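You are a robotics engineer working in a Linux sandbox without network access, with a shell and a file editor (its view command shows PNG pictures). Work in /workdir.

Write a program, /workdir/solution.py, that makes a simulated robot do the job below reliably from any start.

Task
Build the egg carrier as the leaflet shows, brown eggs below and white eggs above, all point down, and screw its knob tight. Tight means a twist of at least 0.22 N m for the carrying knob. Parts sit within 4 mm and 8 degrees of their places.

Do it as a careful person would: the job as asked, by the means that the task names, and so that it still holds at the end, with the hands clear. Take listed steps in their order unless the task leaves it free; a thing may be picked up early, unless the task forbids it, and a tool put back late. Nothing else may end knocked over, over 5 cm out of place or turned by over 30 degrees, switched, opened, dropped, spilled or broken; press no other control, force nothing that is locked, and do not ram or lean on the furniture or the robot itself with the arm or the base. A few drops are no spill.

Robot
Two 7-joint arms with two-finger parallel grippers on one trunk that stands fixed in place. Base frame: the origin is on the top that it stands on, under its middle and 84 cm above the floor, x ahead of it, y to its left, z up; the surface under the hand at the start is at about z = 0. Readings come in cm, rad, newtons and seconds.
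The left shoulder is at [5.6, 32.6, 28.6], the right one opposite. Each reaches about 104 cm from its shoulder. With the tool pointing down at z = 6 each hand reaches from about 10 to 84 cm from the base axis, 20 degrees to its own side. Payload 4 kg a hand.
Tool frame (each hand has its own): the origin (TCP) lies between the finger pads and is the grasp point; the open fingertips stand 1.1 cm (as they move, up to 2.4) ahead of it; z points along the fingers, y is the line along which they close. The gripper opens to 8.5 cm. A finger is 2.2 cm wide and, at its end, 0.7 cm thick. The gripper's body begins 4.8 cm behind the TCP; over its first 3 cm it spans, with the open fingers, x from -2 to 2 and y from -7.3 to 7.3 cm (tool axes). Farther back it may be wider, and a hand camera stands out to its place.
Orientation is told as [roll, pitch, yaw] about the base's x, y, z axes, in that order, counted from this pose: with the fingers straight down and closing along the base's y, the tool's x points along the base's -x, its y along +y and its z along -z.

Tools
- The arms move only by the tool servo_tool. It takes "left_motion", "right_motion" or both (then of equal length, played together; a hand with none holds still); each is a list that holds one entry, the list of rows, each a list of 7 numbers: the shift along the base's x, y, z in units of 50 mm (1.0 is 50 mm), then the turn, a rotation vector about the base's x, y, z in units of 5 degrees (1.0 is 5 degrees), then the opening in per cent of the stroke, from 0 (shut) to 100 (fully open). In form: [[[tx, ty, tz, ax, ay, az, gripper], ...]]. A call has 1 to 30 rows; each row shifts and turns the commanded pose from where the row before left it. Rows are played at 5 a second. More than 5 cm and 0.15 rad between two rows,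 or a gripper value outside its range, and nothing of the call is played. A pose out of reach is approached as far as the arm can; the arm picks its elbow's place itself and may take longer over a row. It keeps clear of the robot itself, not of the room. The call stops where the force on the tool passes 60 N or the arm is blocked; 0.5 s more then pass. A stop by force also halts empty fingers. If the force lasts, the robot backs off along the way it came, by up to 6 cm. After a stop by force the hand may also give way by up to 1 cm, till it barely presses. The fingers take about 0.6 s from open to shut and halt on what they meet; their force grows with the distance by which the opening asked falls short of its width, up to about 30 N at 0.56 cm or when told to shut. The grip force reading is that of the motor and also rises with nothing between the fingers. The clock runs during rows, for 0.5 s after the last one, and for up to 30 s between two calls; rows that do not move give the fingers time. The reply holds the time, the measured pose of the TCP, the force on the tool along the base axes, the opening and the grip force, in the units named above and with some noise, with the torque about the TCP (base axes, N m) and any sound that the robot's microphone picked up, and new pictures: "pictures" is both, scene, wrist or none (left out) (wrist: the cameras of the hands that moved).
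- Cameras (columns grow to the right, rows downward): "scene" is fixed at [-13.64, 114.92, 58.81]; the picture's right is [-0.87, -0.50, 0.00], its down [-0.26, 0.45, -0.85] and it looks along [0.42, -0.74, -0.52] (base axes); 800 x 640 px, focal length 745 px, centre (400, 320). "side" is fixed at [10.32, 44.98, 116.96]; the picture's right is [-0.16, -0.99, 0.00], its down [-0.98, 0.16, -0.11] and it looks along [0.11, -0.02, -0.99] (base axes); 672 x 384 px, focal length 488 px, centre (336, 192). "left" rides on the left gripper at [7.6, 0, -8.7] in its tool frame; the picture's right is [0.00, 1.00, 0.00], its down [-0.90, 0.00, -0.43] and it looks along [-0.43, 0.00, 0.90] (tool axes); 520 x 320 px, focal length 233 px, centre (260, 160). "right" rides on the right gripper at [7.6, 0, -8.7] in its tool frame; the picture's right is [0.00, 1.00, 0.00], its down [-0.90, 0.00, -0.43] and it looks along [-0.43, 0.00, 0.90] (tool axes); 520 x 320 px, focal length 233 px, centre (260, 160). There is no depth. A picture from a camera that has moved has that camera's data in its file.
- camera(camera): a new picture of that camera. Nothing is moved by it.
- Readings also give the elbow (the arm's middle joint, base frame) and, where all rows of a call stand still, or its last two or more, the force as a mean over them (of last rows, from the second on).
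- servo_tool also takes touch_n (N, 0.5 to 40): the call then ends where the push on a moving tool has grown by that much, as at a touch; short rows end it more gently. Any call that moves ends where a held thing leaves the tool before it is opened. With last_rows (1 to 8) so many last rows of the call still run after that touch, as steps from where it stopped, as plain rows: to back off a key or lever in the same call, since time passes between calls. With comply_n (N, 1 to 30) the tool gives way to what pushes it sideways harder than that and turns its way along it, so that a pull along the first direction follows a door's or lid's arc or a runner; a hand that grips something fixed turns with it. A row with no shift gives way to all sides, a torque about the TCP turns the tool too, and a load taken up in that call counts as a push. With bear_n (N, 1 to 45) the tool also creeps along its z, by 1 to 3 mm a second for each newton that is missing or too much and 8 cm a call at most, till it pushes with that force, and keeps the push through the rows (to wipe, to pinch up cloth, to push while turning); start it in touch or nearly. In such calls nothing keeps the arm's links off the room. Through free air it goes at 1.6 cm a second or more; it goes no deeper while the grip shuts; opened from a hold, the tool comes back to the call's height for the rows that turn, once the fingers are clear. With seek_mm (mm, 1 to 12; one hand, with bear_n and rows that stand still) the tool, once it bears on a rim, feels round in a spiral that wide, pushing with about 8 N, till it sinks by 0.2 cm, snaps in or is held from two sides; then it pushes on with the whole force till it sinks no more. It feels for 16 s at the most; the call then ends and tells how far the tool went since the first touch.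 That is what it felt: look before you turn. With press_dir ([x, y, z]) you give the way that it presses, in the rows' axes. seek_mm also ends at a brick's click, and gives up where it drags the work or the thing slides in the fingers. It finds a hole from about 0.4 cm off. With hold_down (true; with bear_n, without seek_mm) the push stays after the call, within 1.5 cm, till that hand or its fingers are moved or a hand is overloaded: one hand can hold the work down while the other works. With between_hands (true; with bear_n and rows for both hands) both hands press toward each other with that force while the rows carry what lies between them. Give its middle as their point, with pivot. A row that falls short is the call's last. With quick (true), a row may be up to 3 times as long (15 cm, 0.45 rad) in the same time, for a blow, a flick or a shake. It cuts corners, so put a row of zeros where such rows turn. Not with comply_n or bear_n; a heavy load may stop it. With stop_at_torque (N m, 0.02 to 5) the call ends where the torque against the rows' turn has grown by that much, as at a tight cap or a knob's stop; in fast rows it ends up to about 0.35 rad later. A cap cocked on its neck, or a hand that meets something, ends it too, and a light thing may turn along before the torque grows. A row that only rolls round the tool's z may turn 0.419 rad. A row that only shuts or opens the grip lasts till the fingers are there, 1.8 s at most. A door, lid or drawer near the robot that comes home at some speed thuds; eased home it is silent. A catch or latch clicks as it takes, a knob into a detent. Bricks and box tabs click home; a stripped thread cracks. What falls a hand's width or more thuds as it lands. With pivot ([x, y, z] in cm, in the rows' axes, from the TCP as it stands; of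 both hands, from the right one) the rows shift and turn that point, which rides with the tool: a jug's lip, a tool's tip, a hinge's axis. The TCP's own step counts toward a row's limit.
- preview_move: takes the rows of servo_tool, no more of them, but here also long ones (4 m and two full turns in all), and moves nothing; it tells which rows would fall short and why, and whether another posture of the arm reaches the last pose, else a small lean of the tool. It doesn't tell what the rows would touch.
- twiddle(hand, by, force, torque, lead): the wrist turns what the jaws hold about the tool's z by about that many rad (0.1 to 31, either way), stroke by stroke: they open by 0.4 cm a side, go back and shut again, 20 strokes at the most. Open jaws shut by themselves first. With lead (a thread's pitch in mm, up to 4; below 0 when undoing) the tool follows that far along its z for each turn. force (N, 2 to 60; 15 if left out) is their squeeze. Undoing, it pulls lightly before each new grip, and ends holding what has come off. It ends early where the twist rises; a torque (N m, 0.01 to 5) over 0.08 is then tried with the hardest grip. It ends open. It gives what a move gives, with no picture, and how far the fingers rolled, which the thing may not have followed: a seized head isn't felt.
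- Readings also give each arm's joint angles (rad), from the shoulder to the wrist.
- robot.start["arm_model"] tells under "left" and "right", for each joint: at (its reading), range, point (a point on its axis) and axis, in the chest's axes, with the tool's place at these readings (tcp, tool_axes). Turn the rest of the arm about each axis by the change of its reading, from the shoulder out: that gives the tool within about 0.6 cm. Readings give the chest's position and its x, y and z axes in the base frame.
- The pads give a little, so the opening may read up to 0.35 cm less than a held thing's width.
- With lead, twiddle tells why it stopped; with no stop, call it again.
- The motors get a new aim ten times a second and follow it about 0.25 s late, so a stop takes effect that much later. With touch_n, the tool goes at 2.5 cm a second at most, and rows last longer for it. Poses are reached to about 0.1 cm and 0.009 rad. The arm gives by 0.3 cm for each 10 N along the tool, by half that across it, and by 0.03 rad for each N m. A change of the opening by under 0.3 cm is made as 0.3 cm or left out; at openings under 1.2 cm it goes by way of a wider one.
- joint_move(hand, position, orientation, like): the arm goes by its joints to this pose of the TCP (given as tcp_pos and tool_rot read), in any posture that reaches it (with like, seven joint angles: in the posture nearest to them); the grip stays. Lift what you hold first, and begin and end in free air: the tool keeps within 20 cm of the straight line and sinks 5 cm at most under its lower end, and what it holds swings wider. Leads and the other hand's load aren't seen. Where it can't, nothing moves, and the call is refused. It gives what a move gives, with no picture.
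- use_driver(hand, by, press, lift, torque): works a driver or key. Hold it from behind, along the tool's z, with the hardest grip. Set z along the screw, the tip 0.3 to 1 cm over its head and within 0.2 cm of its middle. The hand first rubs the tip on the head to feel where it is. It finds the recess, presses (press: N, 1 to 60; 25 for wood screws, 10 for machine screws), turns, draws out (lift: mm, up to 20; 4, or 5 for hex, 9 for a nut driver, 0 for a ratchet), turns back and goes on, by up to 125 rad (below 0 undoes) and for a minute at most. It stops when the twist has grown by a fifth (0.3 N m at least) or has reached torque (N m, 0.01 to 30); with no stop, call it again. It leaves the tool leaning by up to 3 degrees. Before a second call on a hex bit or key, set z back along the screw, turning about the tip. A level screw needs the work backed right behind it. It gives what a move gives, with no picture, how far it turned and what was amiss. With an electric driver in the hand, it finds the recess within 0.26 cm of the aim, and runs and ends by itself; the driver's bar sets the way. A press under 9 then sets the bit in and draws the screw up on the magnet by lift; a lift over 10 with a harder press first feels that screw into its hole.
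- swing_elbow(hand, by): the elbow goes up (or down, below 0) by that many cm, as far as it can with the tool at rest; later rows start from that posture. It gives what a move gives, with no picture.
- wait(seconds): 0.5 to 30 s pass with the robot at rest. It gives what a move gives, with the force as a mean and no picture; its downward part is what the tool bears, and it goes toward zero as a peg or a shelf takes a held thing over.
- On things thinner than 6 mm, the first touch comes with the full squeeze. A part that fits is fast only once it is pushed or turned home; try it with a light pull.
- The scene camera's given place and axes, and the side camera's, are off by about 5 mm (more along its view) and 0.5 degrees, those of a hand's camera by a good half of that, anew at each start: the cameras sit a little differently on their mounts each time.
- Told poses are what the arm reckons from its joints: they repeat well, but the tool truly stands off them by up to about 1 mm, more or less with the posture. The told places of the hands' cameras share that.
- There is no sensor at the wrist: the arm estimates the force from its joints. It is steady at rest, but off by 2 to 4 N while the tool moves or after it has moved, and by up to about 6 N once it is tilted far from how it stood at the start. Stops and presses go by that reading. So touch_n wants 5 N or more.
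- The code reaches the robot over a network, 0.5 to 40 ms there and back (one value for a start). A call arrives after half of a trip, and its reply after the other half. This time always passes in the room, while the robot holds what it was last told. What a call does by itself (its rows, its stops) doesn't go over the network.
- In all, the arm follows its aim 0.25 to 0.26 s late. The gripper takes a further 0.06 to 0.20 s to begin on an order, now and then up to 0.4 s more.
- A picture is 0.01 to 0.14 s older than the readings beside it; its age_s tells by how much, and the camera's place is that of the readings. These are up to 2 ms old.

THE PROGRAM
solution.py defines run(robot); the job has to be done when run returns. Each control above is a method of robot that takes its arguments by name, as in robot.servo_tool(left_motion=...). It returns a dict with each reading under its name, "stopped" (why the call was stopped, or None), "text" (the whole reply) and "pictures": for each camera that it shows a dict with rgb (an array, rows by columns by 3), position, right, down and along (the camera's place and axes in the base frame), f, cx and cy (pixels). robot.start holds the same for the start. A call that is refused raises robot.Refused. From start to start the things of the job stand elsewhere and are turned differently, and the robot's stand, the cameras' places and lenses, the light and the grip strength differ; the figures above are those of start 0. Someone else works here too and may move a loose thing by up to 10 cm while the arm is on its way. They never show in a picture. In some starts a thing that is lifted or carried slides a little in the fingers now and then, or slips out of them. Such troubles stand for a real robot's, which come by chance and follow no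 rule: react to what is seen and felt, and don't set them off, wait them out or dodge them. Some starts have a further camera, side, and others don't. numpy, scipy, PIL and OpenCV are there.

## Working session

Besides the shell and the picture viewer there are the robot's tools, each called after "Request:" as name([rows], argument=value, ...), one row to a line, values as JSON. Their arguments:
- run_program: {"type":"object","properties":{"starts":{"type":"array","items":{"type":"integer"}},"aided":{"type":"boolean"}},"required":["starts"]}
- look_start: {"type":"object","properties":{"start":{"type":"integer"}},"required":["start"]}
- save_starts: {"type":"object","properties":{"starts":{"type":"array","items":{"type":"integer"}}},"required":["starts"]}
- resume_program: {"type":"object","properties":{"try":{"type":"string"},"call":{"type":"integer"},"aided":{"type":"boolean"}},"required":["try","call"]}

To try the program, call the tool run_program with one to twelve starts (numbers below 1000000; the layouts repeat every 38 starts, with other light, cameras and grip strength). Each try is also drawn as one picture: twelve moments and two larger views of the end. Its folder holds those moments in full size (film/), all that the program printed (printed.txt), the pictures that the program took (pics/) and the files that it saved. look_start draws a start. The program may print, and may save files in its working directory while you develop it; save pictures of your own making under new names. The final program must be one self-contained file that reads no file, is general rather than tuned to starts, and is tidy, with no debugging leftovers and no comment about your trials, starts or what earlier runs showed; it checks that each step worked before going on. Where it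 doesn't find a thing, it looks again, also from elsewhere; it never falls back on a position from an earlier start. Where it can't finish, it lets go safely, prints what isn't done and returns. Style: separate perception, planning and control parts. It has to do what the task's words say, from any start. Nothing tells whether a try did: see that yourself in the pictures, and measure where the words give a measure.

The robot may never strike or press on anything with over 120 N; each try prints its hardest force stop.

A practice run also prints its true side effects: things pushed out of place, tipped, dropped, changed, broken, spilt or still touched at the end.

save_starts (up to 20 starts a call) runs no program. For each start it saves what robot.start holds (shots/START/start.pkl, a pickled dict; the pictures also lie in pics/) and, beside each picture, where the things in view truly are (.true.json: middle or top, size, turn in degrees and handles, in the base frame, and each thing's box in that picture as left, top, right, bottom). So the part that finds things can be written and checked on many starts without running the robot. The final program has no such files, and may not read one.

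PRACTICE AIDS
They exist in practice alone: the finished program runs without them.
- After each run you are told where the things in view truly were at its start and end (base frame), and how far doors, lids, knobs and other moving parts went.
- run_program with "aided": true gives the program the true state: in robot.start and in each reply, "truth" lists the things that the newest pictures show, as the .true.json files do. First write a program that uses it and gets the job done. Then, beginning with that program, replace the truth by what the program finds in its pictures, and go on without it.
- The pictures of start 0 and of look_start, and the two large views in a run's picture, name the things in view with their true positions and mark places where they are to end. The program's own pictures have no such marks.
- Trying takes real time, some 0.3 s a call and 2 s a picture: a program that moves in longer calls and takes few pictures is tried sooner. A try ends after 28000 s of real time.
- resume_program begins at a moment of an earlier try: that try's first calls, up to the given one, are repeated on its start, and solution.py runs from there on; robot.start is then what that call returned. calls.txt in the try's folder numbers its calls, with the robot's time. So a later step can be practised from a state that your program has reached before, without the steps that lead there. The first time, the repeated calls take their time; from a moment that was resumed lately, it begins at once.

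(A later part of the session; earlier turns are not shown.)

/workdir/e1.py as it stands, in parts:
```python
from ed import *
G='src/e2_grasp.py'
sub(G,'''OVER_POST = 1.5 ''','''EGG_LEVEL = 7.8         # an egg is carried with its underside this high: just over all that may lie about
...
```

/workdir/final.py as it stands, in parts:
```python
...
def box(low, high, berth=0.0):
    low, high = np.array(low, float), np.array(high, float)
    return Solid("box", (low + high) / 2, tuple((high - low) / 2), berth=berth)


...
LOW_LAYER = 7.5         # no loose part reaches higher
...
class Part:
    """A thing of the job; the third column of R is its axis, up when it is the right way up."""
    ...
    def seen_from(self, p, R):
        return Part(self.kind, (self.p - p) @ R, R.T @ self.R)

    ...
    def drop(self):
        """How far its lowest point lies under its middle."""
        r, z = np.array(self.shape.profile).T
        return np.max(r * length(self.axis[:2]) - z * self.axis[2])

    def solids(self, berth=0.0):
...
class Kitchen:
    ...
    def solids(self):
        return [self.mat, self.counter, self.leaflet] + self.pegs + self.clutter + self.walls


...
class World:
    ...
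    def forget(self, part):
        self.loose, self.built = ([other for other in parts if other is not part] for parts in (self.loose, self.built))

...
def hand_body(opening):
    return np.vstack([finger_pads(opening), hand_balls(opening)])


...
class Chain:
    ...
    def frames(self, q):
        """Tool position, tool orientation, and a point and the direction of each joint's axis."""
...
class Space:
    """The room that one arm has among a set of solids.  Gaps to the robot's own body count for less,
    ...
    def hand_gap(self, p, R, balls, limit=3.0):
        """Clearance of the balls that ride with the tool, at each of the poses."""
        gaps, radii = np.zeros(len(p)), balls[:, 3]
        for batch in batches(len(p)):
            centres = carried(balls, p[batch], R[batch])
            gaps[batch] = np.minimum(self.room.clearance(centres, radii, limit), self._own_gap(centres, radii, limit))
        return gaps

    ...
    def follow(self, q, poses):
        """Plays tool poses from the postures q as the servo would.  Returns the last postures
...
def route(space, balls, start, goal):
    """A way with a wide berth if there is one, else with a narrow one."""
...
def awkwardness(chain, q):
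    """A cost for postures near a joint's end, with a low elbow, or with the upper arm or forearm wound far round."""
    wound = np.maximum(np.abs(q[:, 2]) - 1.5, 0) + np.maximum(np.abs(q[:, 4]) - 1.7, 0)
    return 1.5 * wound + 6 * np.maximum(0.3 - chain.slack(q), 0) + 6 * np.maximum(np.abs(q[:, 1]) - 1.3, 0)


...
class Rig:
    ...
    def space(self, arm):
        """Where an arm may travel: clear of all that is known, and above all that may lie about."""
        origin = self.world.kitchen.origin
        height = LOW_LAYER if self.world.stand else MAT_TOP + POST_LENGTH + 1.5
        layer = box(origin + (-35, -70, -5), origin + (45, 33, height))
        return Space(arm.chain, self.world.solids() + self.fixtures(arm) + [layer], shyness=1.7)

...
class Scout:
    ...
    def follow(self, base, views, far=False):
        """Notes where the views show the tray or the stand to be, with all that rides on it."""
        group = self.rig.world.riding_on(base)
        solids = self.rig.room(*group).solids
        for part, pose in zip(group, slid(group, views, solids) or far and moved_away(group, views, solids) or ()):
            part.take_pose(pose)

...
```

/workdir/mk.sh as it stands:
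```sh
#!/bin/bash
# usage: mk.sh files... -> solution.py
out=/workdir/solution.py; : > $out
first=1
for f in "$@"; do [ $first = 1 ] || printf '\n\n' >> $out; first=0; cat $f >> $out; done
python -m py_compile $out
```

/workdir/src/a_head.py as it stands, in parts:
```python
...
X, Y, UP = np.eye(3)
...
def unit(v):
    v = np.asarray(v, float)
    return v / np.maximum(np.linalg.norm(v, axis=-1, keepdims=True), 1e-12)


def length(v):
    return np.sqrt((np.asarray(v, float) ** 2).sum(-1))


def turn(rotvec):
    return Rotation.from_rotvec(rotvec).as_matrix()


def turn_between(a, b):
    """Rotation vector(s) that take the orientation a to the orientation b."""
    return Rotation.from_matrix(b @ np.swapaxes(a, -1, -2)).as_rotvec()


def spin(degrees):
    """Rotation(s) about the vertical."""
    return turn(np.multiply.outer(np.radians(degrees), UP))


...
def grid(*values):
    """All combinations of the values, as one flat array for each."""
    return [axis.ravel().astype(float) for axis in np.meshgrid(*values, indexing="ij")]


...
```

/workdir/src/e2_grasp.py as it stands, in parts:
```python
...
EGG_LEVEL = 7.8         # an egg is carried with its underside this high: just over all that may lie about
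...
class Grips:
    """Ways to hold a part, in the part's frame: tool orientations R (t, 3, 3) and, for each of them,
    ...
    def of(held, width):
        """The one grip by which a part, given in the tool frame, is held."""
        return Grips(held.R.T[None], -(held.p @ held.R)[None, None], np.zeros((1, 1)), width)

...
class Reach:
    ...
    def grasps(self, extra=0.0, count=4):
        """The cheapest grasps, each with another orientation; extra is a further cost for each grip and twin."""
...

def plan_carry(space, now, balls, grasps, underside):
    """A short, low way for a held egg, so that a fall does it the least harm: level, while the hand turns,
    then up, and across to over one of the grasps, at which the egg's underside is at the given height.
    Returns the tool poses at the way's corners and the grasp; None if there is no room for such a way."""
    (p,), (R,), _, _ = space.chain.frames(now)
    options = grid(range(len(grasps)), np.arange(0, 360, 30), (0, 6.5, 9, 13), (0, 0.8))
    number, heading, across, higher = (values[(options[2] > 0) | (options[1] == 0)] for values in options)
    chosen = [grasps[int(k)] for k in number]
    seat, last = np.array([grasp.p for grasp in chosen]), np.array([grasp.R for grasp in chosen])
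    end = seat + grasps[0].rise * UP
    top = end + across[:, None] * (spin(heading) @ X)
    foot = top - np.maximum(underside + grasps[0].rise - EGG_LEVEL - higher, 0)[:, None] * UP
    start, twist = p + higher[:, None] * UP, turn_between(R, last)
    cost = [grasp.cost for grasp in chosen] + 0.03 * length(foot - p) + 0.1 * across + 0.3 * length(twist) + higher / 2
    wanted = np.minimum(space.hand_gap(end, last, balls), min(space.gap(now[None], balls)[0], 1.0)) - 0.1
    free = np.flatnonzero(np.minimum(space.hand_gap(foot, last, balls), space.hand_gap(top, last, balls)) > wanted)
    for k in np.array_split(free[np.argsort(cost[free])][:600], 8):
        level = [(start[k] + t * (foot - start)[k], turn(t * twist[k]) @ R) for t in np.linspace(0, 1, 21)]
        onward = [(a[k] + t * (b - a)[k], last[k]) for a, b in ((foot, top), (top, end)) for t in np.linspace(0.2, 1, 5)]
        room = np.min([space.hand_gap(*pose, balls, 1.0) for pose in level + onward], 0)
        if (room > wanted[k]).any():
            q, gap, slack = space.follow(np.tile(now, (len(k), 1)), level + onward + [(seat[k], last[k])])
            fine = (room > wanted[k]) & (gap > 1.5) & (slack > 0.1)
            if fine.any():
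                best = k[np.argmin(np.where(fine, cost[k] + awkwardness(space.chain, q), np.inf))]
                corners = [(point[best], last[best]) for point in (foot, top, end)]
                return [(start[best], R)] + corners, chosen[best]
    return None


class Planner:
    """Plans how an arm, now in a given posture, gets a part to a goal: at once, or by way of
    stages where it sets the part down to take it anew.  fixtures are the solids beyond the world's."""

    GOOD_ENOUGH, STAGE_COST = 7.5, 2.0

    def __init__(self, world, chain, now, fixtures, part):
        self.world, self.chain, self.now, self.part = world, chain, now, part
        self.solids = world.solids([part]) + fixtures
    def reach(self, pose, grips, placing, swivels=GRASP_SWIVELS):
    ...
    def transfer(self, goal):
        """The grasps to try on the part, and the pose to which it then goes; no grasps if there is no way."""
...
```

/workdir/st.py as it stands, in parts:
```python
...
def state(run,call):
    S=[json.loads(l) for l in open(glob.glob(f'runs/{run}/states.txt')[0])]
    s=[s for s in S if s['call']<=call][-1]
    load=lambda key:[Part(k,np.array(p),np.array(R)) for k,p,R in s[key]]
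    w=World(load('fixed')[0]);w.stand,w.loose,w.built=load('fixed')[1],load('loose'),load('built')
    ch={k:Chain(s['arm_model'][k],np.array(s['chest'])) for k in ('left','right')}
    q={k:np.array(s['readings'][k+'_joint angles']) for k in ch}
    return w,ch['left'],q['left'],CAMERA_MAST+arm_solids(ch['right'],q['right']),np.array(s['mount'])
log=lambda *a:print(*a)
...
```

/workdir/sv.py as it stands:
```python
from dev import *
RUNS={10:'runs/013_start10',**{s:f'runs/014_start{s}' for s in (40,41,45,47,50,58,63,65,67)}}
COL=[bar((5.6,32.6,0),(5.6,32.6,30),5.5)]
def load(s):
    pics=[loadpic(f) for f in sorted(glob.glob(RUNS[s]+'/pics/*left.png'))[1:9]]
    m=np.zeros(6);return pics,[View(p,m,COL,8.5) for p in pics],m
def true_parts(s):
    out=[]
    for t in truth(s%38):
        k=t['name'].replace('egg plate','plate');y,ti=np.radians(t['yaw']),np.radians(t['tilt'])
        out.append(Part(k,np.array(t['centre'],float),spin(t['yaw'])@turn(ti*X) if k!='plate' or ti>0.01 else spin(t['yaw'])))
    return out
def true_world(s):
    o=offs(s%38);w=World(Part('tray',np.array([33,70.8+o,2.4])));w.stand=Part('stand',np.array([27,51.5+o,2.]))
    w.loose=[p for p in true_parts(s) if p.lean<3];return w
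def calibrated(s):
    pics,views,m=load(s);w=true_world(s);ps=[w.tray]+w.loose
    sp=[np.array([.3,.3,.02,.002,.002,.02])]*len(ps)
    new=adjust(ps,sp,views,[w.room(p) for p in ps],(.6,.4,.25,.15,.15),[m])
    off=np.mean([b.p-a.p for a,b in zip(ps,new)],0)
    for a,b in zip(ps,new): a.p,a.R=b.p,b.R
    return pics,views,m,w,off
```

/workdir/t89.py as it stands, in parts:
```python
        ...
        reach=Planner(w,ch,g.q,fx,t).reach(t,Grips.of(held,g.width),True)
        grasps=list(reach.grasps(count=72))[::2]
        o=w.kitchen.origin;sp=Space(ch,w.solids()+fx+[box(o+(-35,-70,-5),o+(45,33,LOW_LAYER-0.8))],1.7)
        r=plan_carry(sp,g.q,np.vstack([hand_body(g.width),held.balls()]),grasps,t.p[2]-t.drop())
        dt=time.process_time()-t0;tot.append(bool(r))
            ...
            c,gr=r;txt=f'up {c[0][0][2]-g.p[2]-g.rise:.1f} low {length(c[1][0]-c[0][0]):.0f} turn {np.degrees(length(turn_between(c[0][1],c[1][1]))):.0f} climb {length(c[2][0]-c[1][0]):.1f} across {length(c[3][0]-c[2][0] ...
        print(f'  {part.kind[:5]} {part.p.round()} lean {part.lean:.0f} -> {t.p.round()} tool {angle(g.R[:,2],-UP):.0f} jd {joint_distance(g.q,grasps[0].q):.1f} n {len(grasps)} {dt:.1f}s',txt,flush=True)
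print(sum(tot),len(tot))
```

```bash
cd /workdir && python - <<'E'
s=open('src/e2_grasp.py').read()
a=s.index('def plan_carry');b=s.index('class Planner')
new='''def curve(start, end, centre, bend, shares):
    """Tool poses so far along the ways between pairs of poses: straight ways or, if they bend, spirals."""
    (p, R), (next_p, next_R) = start, end
    a, b, twist = (p - centre) @ (1, 1j, 0), (next_p - centre) @ (1, 1j, 0), turn_between(R, next_R)
    for t in shares:
        aside = bend * (a * (b / a) ** t - a - t * (b - a))
        yield p + t * (next_p - p) + np.stack([aside.real, aside.imag, 0 * aside.real], -1), turn(t * twist) @ R


def plan_carry(space, now, balls, grasps, target, post):
    """A short, low way for a held egg, on which a fall does it the least harm: level while the hand turns,
    then up beside the carrier, and over to above one of the grasps at the target.  Returns the tool poses
    along the way and the grasp; None if there is no room for such a way."""
    (p,), (R,), _, _ = space.chain.frames(now)
    number, swing, out, higher, bend, along = grid(range(len(grasps)), np.arange(-120, 121, 30), (0, 6.5, 9, 13), (0, 0.8), (0, 1), ALONG)
    seat, last = (np.array(values)[number.astype(int)] for values in zip(*((grasp.p, grasp.R) for grasp in grasps)))
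    end = seat + grasps[0].rise * UP
    outside = end - post + out[:, None] * unit((target.p - post) * (1, 1, 0))
    top, turned = post + (spin(swing) @ outside[..., None])[..., 0], spin(swing * along) @ last
    climb = np.maximum(target.p[2] - target.drop() + grasps[0].rise - EGG_LEVEL - higher, 0)
    start, foot = p + higher[:, None] * UP, top - climb[:, None] * UP
    cost = (np.array([grasp.cost for grasp in grasps])[number.astype(int)] + 0.03 * length(foot - p) + 0.1 * length(end - top)
            + 0.3 * length(turn_between(R, turned)) + higher / 2 + bend / 5)
    wanted = np.minimum(space.hand_gap(end, last, balls), min(space.gap(now[None], balls)[0], 1.0)) - 0.1
    free = np.flatnonzero(np.minimum(space.hand_gap(foot, turned, balls), space.hand_gap(top, turned, balls)) > wanted)

    def way(k, counts):
        corners = (start[k], R), (foot[k], turned[k]), (top[k], turned[k]), (end[k], last[k])
        return [pose for a, b, bent, count in zip(corners, corners[1:], (bend[k], 0, 1), counts)
                for pose in curve(a, b, post, bent, np.linspace(0, 1, count + 1))]

    for k in np.array_split(free[np.argsort(cost[free])][:LIMIT], 8):
        k = k[np.min([space.hand_gap(*pose, balls, 1.0) for pose in way(k, (20, 3, 8))], 0) > wanted[k]] if len(k) else k
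        if len(k):
            q, gap, slack = space.follow(np.tile(now, (len(k), 1)), way(k, (20, 3, 8)) + [(seat[k], last[k])])
            fine = (gap > 1.5) & (slack > 0.1)
            if fine.any():
                best = k[np.argmin(np.where(fine, cost[k] + awkwardness(space.chain, q), np.inf))]
                return way(best, (20, 3, 8)), grasps[int(number[best])], dict(swing=swing[best], out=out[best], higher=higher[best], bend=bend[best], along=along[best], high=round(length(end-top)[best]), low=round(length(foot-p)[best]), rank=list(free[np.argsort(cost[free])]).index(best), free=len(free), awk=awkwardness(space.chain, q)[list(k).index(best)].round(1))
    return None


ALONG=(0,1);LIMIT=100000


'''
open('src/e2_grasp.py','w').write(s[:a]+new+s[b:])
t=open('t89.py').read()
t=t.replace("grasps=list(reach.grasps(count=72))[::2]","grasps=list(reach.grasps(count=72));grasps=[x for x in grasps if x.cost<grasps[0].cost+1.5][::2]")
t=t.replace("grasps,t.p[2]-t.drop())","grasps,t,w.stand.p)")
a=t.index("            c,gr=r");b=t.index("        print(f'  {part")
t=t[:a]+"            c,gr,d=r;txt=' '.join(f'{k} {float(v):g}' for k,v in d.items())+f' cost+{gr.cost-grasps[0].cost:.1f}'\n"+t[b:]
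open('t89.py','w').write(t)
E
./mk.sh src/*.py; (timeout 280 python t89.py 031_start366 031_start368 031_start376 > o1.txt 2>&1 &  timeout 280 python t89.py 031_start371 031_start372 031_start373 > o2.txt 2>&1; wait); cat o1.txt o2.txt
```

```text
031_start366
  brown [24. 65.  5.] lean 0 -> [22. 49.  6.] tool 38 jd 0.3 n 4 0.6s swing 0 out 0 higher 0 bend 0 along 0 high 0 low 15 rank 2 free 866 awk 0 cost+0.1
  brown [30. 65.  5.] lean 0 -> [32. 54.  6.] tool 7 jd 0.2 n 3 0.5s swing 0 out 0 higher 0 bend 0 along 1 high 0 low 11 rank 0 free 542 awk 0 cost+0.0
  brown [24. 71.  5.] lean 0 -> [27. 57.  6.] tool 8 jd 0.4 n 6 0.8s swing 0 out 0 higher 0 bend 0 along 1 high 0 low 14 rank 0 free 1018 awk 0 cost+0.0
  brown [30. 71.  5.] lean 0 -> [27. 46.  6.] tool 8 jd 0.8 n 5 1.6s FALLBACK
  brown [24. 77.  5.] lean 0 -> [22. 54.  6.] tool 15 jd 0.5 n 1 0.2s swing 0 out 0 higher 0 bend 0 along 1 high 0 low 23 rank 0 free 176 awk 0 cost+0.0
  brown [30. 77.  5.] lean 0 -> [32. 49.  6.] tool 8 jd 0.7 n 1 0.6s FALLBACK
  white [32. 37.  4.] lean 0 -> [22. 49. 13.] tool 38 jd 1.7 n 4 1.6s FALLBACK
  white [42. 65.  5.] lean 0 -> [32. 54. 13.] tool 22 jd 0.5 n 3 0.4s swing 30 out 6.5 higher 0 bend 0 along 0 high 8 low 10 rank 0 free 296 awk 0 cost+0.0
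  white [36. 71.  5.] lean 0 -> [27. 57. 13.] tool 15 jd 0.5 n 7 0.7s swing 0 out 6.5 higher 0 bend 0 along 1 high 6 low 12 rank 0 free 674 awk 0 cost+0.0
  white [42. 71.  5.] lean 0 -> [27. 46. 13.] tool 22 jd 0.9 n 2 0.7s FALLBACK
  white [36. 77.  5.] lean 0 -> [27. 46. 13.] tool 8 jd 1.6 n 11 1.5s swing -120 out 6.5 higher 0 bend 0 along 0 high 15 low 27 rank 98 free 996 awk 0.4 cost+0.3
  white [42. 77.  5.] lean 0 -> [22. 54. 13.] tool 23 jd 0.7 n 2 0.3s swing -60 out 6.5 higher 0 bend 0 along 0 high 10 low 20 rank 0 free 196 awk 0.1 cost+0.0
031_start368
  brown [26. 49.  4.] lean 0 -> [27. 67.  6.] tool 7 jd 0.4 n 9 2.0s swing 60 out 9 higher 0 bend 1 along 0 high 12 low 22 rank 435 free 1706 awk 0 cost+0.0
  brown [30. 75.  5.] lean 0 -> [27. 56.  6.] tool 7 jd 0.8 n 9 1.7s swing -30 out 6.5 higher 0.8 bend 1 along 0 high 8 low 25 rank 600 free 1694 awk 0.1 cost+0.0
  brown [24. 75.  5.] lean 0 -> [22. 64.  6.] tool 8 jd 0.4 n 6 0.8s swing 0 out 0 higher 0 bend 1 along 0 high 0 low 11 rank 11 free 1322 awk 0 cost+0.2
  brown [24. 81.  5.] lean 0 -> [32. 59.  6.] tool 0 jd 0.5 n 6 1.1s swing -120 out 6.5 higher 0 bend 1 along 1 high 15 low 26 rank 183 free 950 awk 0 cost+0.2
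  brown [24. 87.  5.] lean 0 -> [22. 59.  6.] tool 15 jd 0.6 n 1 0.2s swing 0 out 0 higher 0 bend 1 along 1 high 0 low 28 rank 2 free 226 awk 0 cost+0.0
  brown [30. 87.  5.] lean 0 -> [32. 64.  6.] tool 15 jd 0.5 n 1 0.2s swing 0 out 0 higher 0 bend 0 along 0 high 0 low 22 rank 0 free 182 awk 0 cost+0.0
  white [36. 49.  4.] lean 0 -> [27. 67. 13.] tool 8 jd 0.7 n 26 4.0s swing 120 out 6.5 higher 0 bend 1 along 0 high 15 low 20 rank 602 free 3130 awk 0 cost+0.0
  white [42. 75.  5.] lean 0 -> [27. 56. 13.] tool 23 jd 0.8 n 4 0.9s swing -120 out 6.5 higher 0 bend 1 along 0 high 16 low 26 rank 119 free 466 awk 0.2 cost+0.0
  white [36. 81.  5.] lean 0 -> [22. 64. 13.] tool 8 jd 0.7 n 11 1.4s swing -30 out 6.5 higher 0 bend 0 along 0 high 8 low 17 rank 13 free 1808 awk 0 cost+0.0
  white [42. 81.  5.] lean 0 -> [32. 59. 13.] tool 23 jd 0.8 n 2 0.3s swing 90 out 6.5 higher 0 bend 0 along 0 high 13 low 13 rank 0 free 172 awk 0.5 cost+0.0
  white [36. 87.  5.] lean 0 -> [22. 59. 13.] tool 15 jd 1.1 n 2 0.4s swing -60 out 6.5 higher 0 bend 0 along 0 high 10 low 27 rank 4 free 298 awk 0 cost+0.0
  white [42. 87.  5.] lean 0 -> [32. 64. 13.] tool 23 jd 0.5 n 2 0.3s swing 30 out 9 higher 0 bend 0 along 1 high 10 low 15 rank 0 free 180 awk 0 cost+0.0
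031_start376
  brown [24. 45.  5.] lean 0 -> [22. 34.  6.] tool 38 jd 0.7 n 4 0.7s swing 0 out 0 higher 0 bend 0 along 1 high 0 low 11 rank 28 free 656 awk 1 cost+0.7
  brown [30. 45.  5.] lean 0 -> [32. 29.  6.] tool 30 jd 2.0 n 4 2.7s FALLBACK
  brown [24. 51.  5.] lean 0 -> [22. 29.  6.] tool 38 jd 2.0 n 4 1.9s FALLBACK
  brown [30. 51.  5.] lean 0 -> [32. 34.  6.] tool 37 jd 0.4 n 4 0.8s swing 0 out 0 higher 0 bend 0 along 0 high 0 low 17 rank 0 free 730 awk 0.7 cost+0.0
  brown [30. 57.  5.] lean 0 -> [27. 37.  6.] tool 7 jd 0.7 n 1 0.7s FALLBACK
  brown [24. 57.  5.] lean 0 -> [27. 26.  6.] tool 7 jd 2.1 n 1 0.4s FALLBACK
  white [36. 45.  5.] lean 0 -> [22. 34. 13.] tool 30 jd 0.5 n 4 0.4s swing 0 out 6.5 higher 0 bend 1 along 1 high 6 low 20 rank 4 free 248 awk 0.7 cost+0.0
  white [42. 45.  5.] lean 0 -> [32. 29. 13.] tool 23 jd 1.3 n 3 1.1s FALLBACK
  white [36. 51.  5.] lean 0 -> [22. 29. 13.] tool 37 jd 1.8 n 5 1.4s FALLBACK
  white [42. 51.  5.] lean 0 -> [32. 34. 13.] tool 30 jd 0.6 n 3 0.4s swing 30 out 6.5 higher 0 bend 0 along 0 high 8 low 13 rank 0 free 186 awk 0.2 cost+0.0
  white [36. 57.  5.] lean 0 -> [27. 37. 13.] tool 8 jd 0.9 n 1 0.2s swing 0 out 9 higher 0 bend 0 along 0 high 9 low 15 rank 0 free 36 awk 0.6 cost+0.0
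  white [42. 57.  5.] lean 0 -> [27. 26. 13.] tool 15 jd 1.4 n 1 0.5s FALLBACK
25 36
031_start371
  brown [29. 18.  4.] lean 0 -> [22. 34.  6.] tool 38 jd 1.6 n 3 1.5s FALLBACK
  brown [24. 45.  5.] lean 0 -> [32. 29.  6.] tool 22 jd 1.4 n 3 1.8s FALLBACK
  brown [30. 51.  5.] lean 0 -> [27. 37.  6.] tool 30 jd 0.4 n 2 0.3s swing 0 out 0 higher 0 bend 0 along 0 high 0 low 14 rank 0 free 284 awk 0.2 cost+0.0
  brown [24. 51.  5.] lean 0 -> [27. 26.  6.] tool 45 jd 2.1 n 3 1.3s FALLBACK
  brown [24. 51.  5.] lean 0 -> [27. 26.  6.] tool 45 jd 2.1 n 3 1.3s FALLBACK
  brown [30. 57.  5.] lean 0 -> [22. 29.  6.] tool 30 jd 1.6 n 1 0.7s FALLBACK
  brown [35.  7.  4.] lean 105 -> [32. 13.  4.] tool 22 jd 0.6 n 2 0.2s swing 0 out 0 higher 0 bend 0 along 1 high 0 low 7 rank 0 free 308 awk 0.1 cost+0.0
  brown [24. 57.  5.] lean 0 -> [32. 34.  6.] tool 15 jd 1.1 n 2 0.4s swing 0 out 0 higher 0.8 bend 0 along 0 high 0 low 24 rank 4 free 208 awk 1.2 cost+0.0
  white [36. 45.  5.] lean 0 -> [22. 34. 13.] tool 30 jd 0.5 n 4 0.4s swing 0 out 6.5 higher 0 bend 1 along 0 high 7 low 20 rank 5 free 244 awk 0.7 cost+0.0
  white [41. 45.  5.] lean 0 -> [32. 29. 13.] tool 23 jd 1.3 n 3 1.1s FALLBACK
  white [41. 51.  5.] lean 0 -> [22. 29. 13.] tool 30 jd 1.3 n 4 1.1s swing 60 out 13 higher 0.8 bend 1 along 0 high 16 low 40 rank 245 free 266 awk 2.3 cost+0.3
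  white [35. 57.  5.] lean 0 -> [32. 34. 13.] tool 30 jd 0.5 n 3 0.3s swing 30 out 9 higher 0 bend 0 along 1 high 10 low 13 rank 0 free 158 awk 0.4 cost+0.0
  white [41. 57.  5.] lean 0 -> [27. 37. 13.] tool 15 jd 0.6 n 1 0.5s FALLBACK
  white [57. 54.  2.] lean 116 -> [ 24. -19.   4.] tool 40 jd 2.3 n 10 2.8s FALLBACK
  white [ 24. -15.   4.] lean 109 -> [27. 26. 13.] tool 41 jd 1.0 n 1 0.1s FALLBACK
031_start372
  brown [24. 45.  5.] lean 0 -> [22. 29.  6.] tool 38 jd 1.5 n 4 2.0s FALLBACK
  brown [30. 45.  5.] lean 0 -> [32. 34.  6.] tool 38 jd 0.3 n 4 0.9s swing 0 out 0 higher 0 bend 0 along 0 high 0 low 11 rank 0 free 822 awk 0.7 cost+0.0
  brown [24. 51.  5.] lean 0 -> [22. 34.  6.] tool 37 jd 0.5 n 4 0.7s swing 0 out 0 higher 0 bend 0 along 0 high 0 low 17 rank 0 free 590 awk 1 cost+0.0
  brown [30. 51.  5.] lean 0 -> [32. 29.  6.] tool 30 jd 2.0 n 4 2.1s FALLBACK
  brown [24. 57.  5.] lean 0 -> [27. 37.  6.] tool 8 jd 0.9 n 1 0.6s FALLBACK
  brown [30. 57.  5.] lean 0 -> [27. 26.  6.] tool 8 jd 1.1 n 1 0.5s FALLBACK
  white [36. 45.  5.] lean 0 -> [22. 34. 13.] tool 30 jd 0.5 n 4 0.5s swing 0 out 6.5 higher 0 bend 1 along 0 high 6 low 20 rank 5 free 240 awk 0.7 cost+0.0
  white [42. 45.  5.] lean 0 -> [32. 29. 13.] tool 30 jd 1.7 n 4 0.8s swing -30 out 13 higher 0 bend 1 along 1 high 14 low 31 rank 89 free 328 awk 1.1 cost+0.1
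  white [36. 51.  5.] lean 0 -> [22. 29. 13.] tool 30 jd 1.3 n 4 1.0s FALLBACK
  white [42. 51.  5.] lean 0 -> [32. 34. 13.] tool 30 jd 0.6 n 3 0.4s swing 30 out 6.5 higher 0 bend 0 along 0 high 8 low 13 rank 0 free 190 awk 0.2 cost+0.0
  white [36. 57.  5.] lean 0 -> [27. 37. 13.] tool 8 jd 0.9 n 1 0.2s swing 0 out 9 higher 0 bend 0 along 0 high 9 low 15 rank 0 free 34 awk 0.7 cost+0.0
  white [42. 57.  5.] lean 0 -> [27. 26. 13.] tool 15 jd 1.2 n 1 0.5s FALLBACK
031_start373
  brown [24. 85.  5.] lean 0 -> [22. 74.  6.] tool 8 jd 0.4 n 11 1.5s swing 0 out 0 higher 0 bend 0 along 0 high 0 low 11 rank 0 free 2630 awk 0 cost+0.0
  brown [30. 85.  5.] lean 0 -> [32. 69.  6.] tool 0 jd 0.7 n 12 3.1s swing -90 out 6.5 higher 0 bend 1 along 0 high 13 low 25 rank 714 free 2232 awk 0 cost+0.0
  brown [24. 91.  5.] lean 0 -> [27. 77.  6.] tool 7 jd 0.5 n 6 0.9s swing 0 out 0 higher 0 bend 0 along 1 high 0 low 14 rank 0 free 934 awk 0 cost+0.0
  brown [30. 91.  5.] lean 0 -> [27. 66.  6.] tool 7 jd 0.9 n 6 0.8s swing -30 out 0 higher 0 bend 1 along 0 high 3 low 24 rank 17 free 1076 awk 0 cost+0.0
  brown [24. 97.  5.] lean 0 -> [22. 69.  6.] tool 15 jd 0.7 n 2 0.4s swing 0 out 0 higher 0 bend 1 along 0 high 0 low 28 rank 2 free 414 awk 0 cost+0.0
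  brown [30. 97.  5.] lean 0 -> [32. 74.  6.] tool 15 jd 0.6 n 1 0.2s swing 0 out 0 higher 0 bend 0 along 0 high 0 low 22 rank 0 free 182 awk 0 cost+0.0
  white [36. 57.  4.] lean 0 -> [27. 77. 13.] tool 8 jd 0.5 n 25 3.0s swing 60 out 6.5 higher 0 bend 1 along 0 high 10 low 28 rank 129 free 2912 awk 0 cost+0.0
  white [36. 85.  5.] lean 0 -> [27. 66. 13.] tool 15 jd 0.8 n 15 2.1s swing 120 out 6.5 higher 0 bend 0 along 0 high 15 low 7 rank 60 free 1998 awk 0 cost+0.1
  white [36. 91.  5.] lean 0 -> [22. 74. 13.] tool 15 jd 0.8 n 9 1.3s swing -30 out 6.5 higher 0 bend 0 along 0 high 8 low 17 rank 6 free 1470 awk 0 cost+0.0
  white [42. 91.  5.] lean 0 -> [32. 69. 13.] tool 23 jd 0.9 n 2 0.3s swing -30 out 13 higher 0 bend 0 along 1 high 14 low 36 rank 11 free 172 awk 0 cost+0.0
  white [36. 97.  5.] lean 0 -> [22. 69. 13.] tool 15 jd 1.0 n 2 0.4s swing -60 out 6.5 higher 0 bend 0 along 0 high 10 low 27 rank 4 free 276 awk 0 cost+0.0
  white [42. 97.  5.] lean 0 -> [32. 74. 13.] tool 22 jd 0.6 n 2 0.3s swing 30 out 9 higher 0 bend 0 along 1 high 10 low 15 rank 0 free 180 awk 0 cost+0.0
24 39
```

```bash
cd /workdir && python - <<'E'
import json,glob,numpy as np
for r in ('031_start376','031_start368'):
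    M=[json.loads(l) for l in open(f'runs/{r}/moves.txt')]
    x=np.array([(np.abs(np.array(m['a'])-m['b']).max(),m['dt']) for m in M if m['held'] and 'egg' in m['held']])
    print(r,len(x),np.round(x[np.argsort(x[:,0])][::max(1,len(x)//12)],2).tolist())
E
cat > t90.py <<'E'
from st import *
import time
G=Planner.transfer.__globals__
G['log']=lambda *a:None
np.set_printoptions(precision=2,suppress=True,linewidth=200)
for run in sys.argv[1:]:
    S=[json.loads(l) for l in open(f'runs/{run}/states.txt')];L=open(f'runs/{run}/log.txt').read();print(run)
    for s in S:
        w,ch,q,fx,m=state(run,s['call'])
        mm=re.search(r'\[%d p\d+ [^\]]*\] == PLACE (\D+) \[(.*?)\].*?take (\D+) \[(.*?)\]'%s['call'],L,re.S)
        if not mm or 'egg' not in mm[1]: continue
        goal=Part(mm[1],np.array(mm[2].split(),float));at=np.array(mm[4].split(),float)
        c=[p for p in w.loose if p.kind==goal.kind]
        if not c: continue
        part=min(c,key=lambda p:length(p.p-at))
        gs,t=Planner(w,ch,q,fx,part).transfer(goal)
        if not gs: print('  none');continue
        g=gs[0];w.forget(part);held=part.seen_from(g.p,g.R)
        reach=Planner(w,ch,g.q,fx,t).reach(t,Grips.of(held,g.width),True)
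        grasps=list(reach.grasps(count=72));e=grasps[0]
        o=w.kitchen.origin;sp=Space(ch,w.solids()+fx+[box(o+(-35,-70,-5),o+(45,33,LOW_LAYER-0.8))],1.7)
        balls=np.vstack([hand_body(g.width),held.balls()])
        way=route(Space(ch,w.solids()+fx+[box(o+(-35,-70,-5),o+(45,33,LOW_LAYER))],1.7),balls,g.q,e.q)
        Q=np.vstack([np.linspace(a,b,2+int(np.abs(a-b).max()/0.25))[1:] for a,b in zip([g.q]+way,way)])
        p,R,_,_=ch.frames(Q);z=(p+R@held.p)[:,2]-2.85
        print(f'  {part.kind[:5]} {part.p.round()} -> {t.p.round()} turn {np.degrees(turn_between(g.R,e.R)).round()}',g.q,e.q,'\n       z',z.round().astype(int),flush=True)
print(ch.low,ch.high)
E
timeout 250 python t90.py 031_start376 031_start366
```

```text
031_start376 69 [[0.04, 0.8], [0.12, 1.0], [0.21, 1.2], [0.28, 2.2], [0.34, 1.8], [0.36, 1.8], [0.4, 1.8], [0.42, 1.9], [0.43, 1.8], [0.44, 2.0], [0.45, 2.0], [0.46, 1.9], [0.48, 2.0], [0.49, 2.1]]
031_start368 56 [[0.03, 2.1], [0.2, 1.3], [0.27, 1.6], [0.33, 1.9], [0.37, 2.1], [0.38, 2.0], [0.4, 1.8], [0.4, 1.7], [0.42, 1.8], [0.42, 1.9], [0.43, 1.7], [0.44, 1.9], [0.48, 2.1], [0.51, 2.1]]
031_start376
  brown [24. 45.  5.] -> [22. 34.  6.] turn [  0.   0. -40.] [-0.61  0.61  0.78  2.22 -0.69  1.26  0.09] [-0.66  0.41  0.    2.25 -0.32  1.1  -0.24] 
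       z [13 12 11 10]
  brown [30. 45.  5.] -> [32. 29.  6.] turn [ -0.  -0. 165.] [ 1.3  -1.2   1.54  2.2   0.77  1.11  1.13] [ 1.35  0.49  0.94  2.21  0.11  0.86 -2.08] 
       z [13 17 21 25 25 25 24 23 22 20 17 13 11 10]
  brown [24. 51.  5.] -> [22. 29.  6.] turn [   0.   -0. -170.] [ 1.07 -1.26  1.62  2.06  0.65  1.29 -1.63] [ 1.34  0.54  0.86  2.23 -0.01  1.08  0.69] 
       z [12 15 17 19 19 18 17 16 14 12 10]
  brown [30. 51.  5.] -> [32. 34.  6.] turn [ -0.   0. -15.] [ 1.24 -1.27  1.64  1.98  0.66  1.25 -1.7 ] [ 1.55 -1.19  1.53  2.23  0.63  1.05 -1.96] 
       z [10 10 10]
  brown [30. 57.  5.] -> [27. 37.  6.] turn [  -0.    0. -120.] [ 1.31 -1.14  1.45  2.15  1.08  1.31 -2.66] [ 1.91 -1.04  1.27  2.35  0.86  1.42 -1.39] 
       z [ 9 10 10 10 11 10 10]
  brown [24. 57.  5.] -> [27. 26.  6.] turn [ -0.   0. -70.] [ 1.31 -1.13  1.44  2.16  1.02  1.49 -1.1 ] [0.32 0.15 0.   2.32 0.02 0.81 0.1 ] 
       z [15 22 25 25 23 18 12 10]
  white [36. 45.  5.] -> [22. 34. 13.] turn [  0.   0. -35.] [-0.81  0.51  0.    2.05 -0.55  0.95 -0.61] [-0.64  0.12  0.    2.24 -0.29  1.24 -0.42] 
       z [13 17 18 17]
  white [42. 45.  5.] -> [32. 29. 13.] turn [ -0.   0. 130.] [-0.65  0.41  0.    2.15 -0.68  0.65 -1.14] [-0.44  0.4  -1.3   2.12  0.68  1.31  0.44] 
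       z [16 23 21 19 17 17 18 20 22 17]
  white [36. 51.  5.] -> [22. 29. 13.] turn [   0.    0. -170.] [-0.98  0.65  0.    1.85 -0.52  1.16 -0.51] [0.71 0.28 0.   2.12 0.25 1.35 0.28] 
       z [13 18 23 22 21 21 20 18 17 17 15 15 17]
  white [42. 51.  5.] -> [32. 34. 13.] turn [  0.   0. -25.] [-1.32  0.7  -0.7   1.88 -0.12  0.8  -1.29] [-1.56  0.42 -1.21  2.15 -0.14  0.98 -1.23] 
       z [13 15 17]
  white [36. 57.  5.] -> [27. 37. 13.] turn [   0.    0. -140.] [-1.38  0.56 -0.86  2.03  0.5   0.7  -2.65] [-1.57  0.32 -1.61  2.18  0.29  1.11 -0.65] 
       z [10 13 14 14 15 16 16 16 17]
  white [42. 57.  5.] -> [27. 26. 13.] turn [-0.  0. 90.] [-1.53  0.86 -1.3   2.04  1.07  0.82 -0.31] [-1.28 -0.32 -1.57  2.18 -0.08  1.04 -1.81] 
       z [13 15 17 18 19 19 18 19 20 17]
031_start366
  brown [24. 65.  5.] -> [22. 49.  6.] turn [ -0.   0. -50.] [-2.41  0.92 -1.23  2.23  0.51  0.42 -2.17] [-2.29  0.87 -1.3   2.23  0.27  0.88 -1.46] 
       z [13 10 10 13 11 10]
  brown [30. 65.  5.] -> [32. 54.  6.] turn [ -0.  -0. -25.] [-1.75  0.89 -1.24  1.86  0.81  1.1  -1.89] [-1.64  0.8  -1.38  2.01  0.75  1.11 -1.73] 
       z [10 10]
  brown [24. 71.  5.] -> [27. 57.  6.] turn [0. 0. 5.] [-1.92  0.9  -1.22  1.8   0.8   1.11 -1.92] [-1.91  0.77 -1.45  2.13  0.79  1.01 -2.4 ] 
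       z [10 10 10]
  brown [30. 71.  5.] -> [27. 46.  6.] turn [   0.    0. -165.] [-1.75  0.92 -1.19  1.72  0.8   1.12 -2.  ] [-1.45  0.73 -1.55  2.27  0.86  1.2  -0.09] 
       z [ 9 11 12 13 14 13 12 11 10]
  brown [24. 77.  5.] -> [22. 54.  6.] turn [ -0.   0. -75.] [-1.95  0.96 -1.14  1.6   0.66  1.11 -1.9 ] [-1.87  0.8  -1.39  2.06  0.64  1.21 -1.15] 
       z [10 10 10 10]
  brown [30. 77.  5.] -> [32. 49.  6.] turn [-0. -0. 40.] [-1.75  0.92 -1.19  1.69  0.99  1.07  2.64] [-1.45  0.74 -1.54  2.23  1.    1.15  1.02] 
       z [12 15 17 16 16 14 12 10]
  white [32. 37.  4.] -> [22. 49. 13.] turn [   0.    0. -160.] [1.   0.61 0.77 2.21 0.2  0.82 0.9 ] [-0.59  0.41  1.07  2.17 -0.62  1.48 -0.15] 
       z [13 17 15 14 14 14 15 16 17 18 17]
  white [42. 65.  5.] -> [32. 54. 13.] turn [ -0.   0. -80.] [-0.93  0.5  -0.    1.97 -0.65  0.53  1.48] [-0.96  0.36  0.    1.82 -0.29  1.26  2.48] 
       z [ 9 11 13 15 17]
  white [36. 71.  5.] -> [27. 57. 13.] turn [ -0.   0. -20.] [-1.07  0.65  0.    1.6  -0.3   0.99 -1.11] [-1.06  0.24  0.    1.94 -0.24  1.12 -0.82] 
       z [13 17]
  white [42. 71.  5.] -> [27. 46. 13.] turn [-0. -0. 70.] [-1.34  0.64 -0.76  1.94  1.03  0.5   2.26] [-1.26  0.37 -1.45  2.2   0.71  1.27  0.56] 
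       z [13 16 18 20 18 16 15 15 15 17]
  white [36. 77.  5.] -> [27. 46. 13.] turn [ -0.  -0. 150.] [-1.04  0.66 -0.    1.55 -0.15  0.87 -2.01] [-1.65  0.35 -1.49  2.14  0.48  1.13  0.42] 
       z [11 12 14 15 16 17 18 18 18 17 17]
  white [42. 77.  5.] -> [22. 54. 13.] turn [   0.    0. -105.] [-1.65  0.99 -1.12  1.58  0.77  0.82  0.43] [-1.89  0.77 -1.42  1.87  0.46  1.44  2.12] 
       z [ 9 11 11 12 13 15 17 17 17]
[-3.05 -2.2  -3.05  0.03 -3.05 -2.04 -3.05] [3.05 2.2  3.05 2.53 3.05 2.04 3.05]
```

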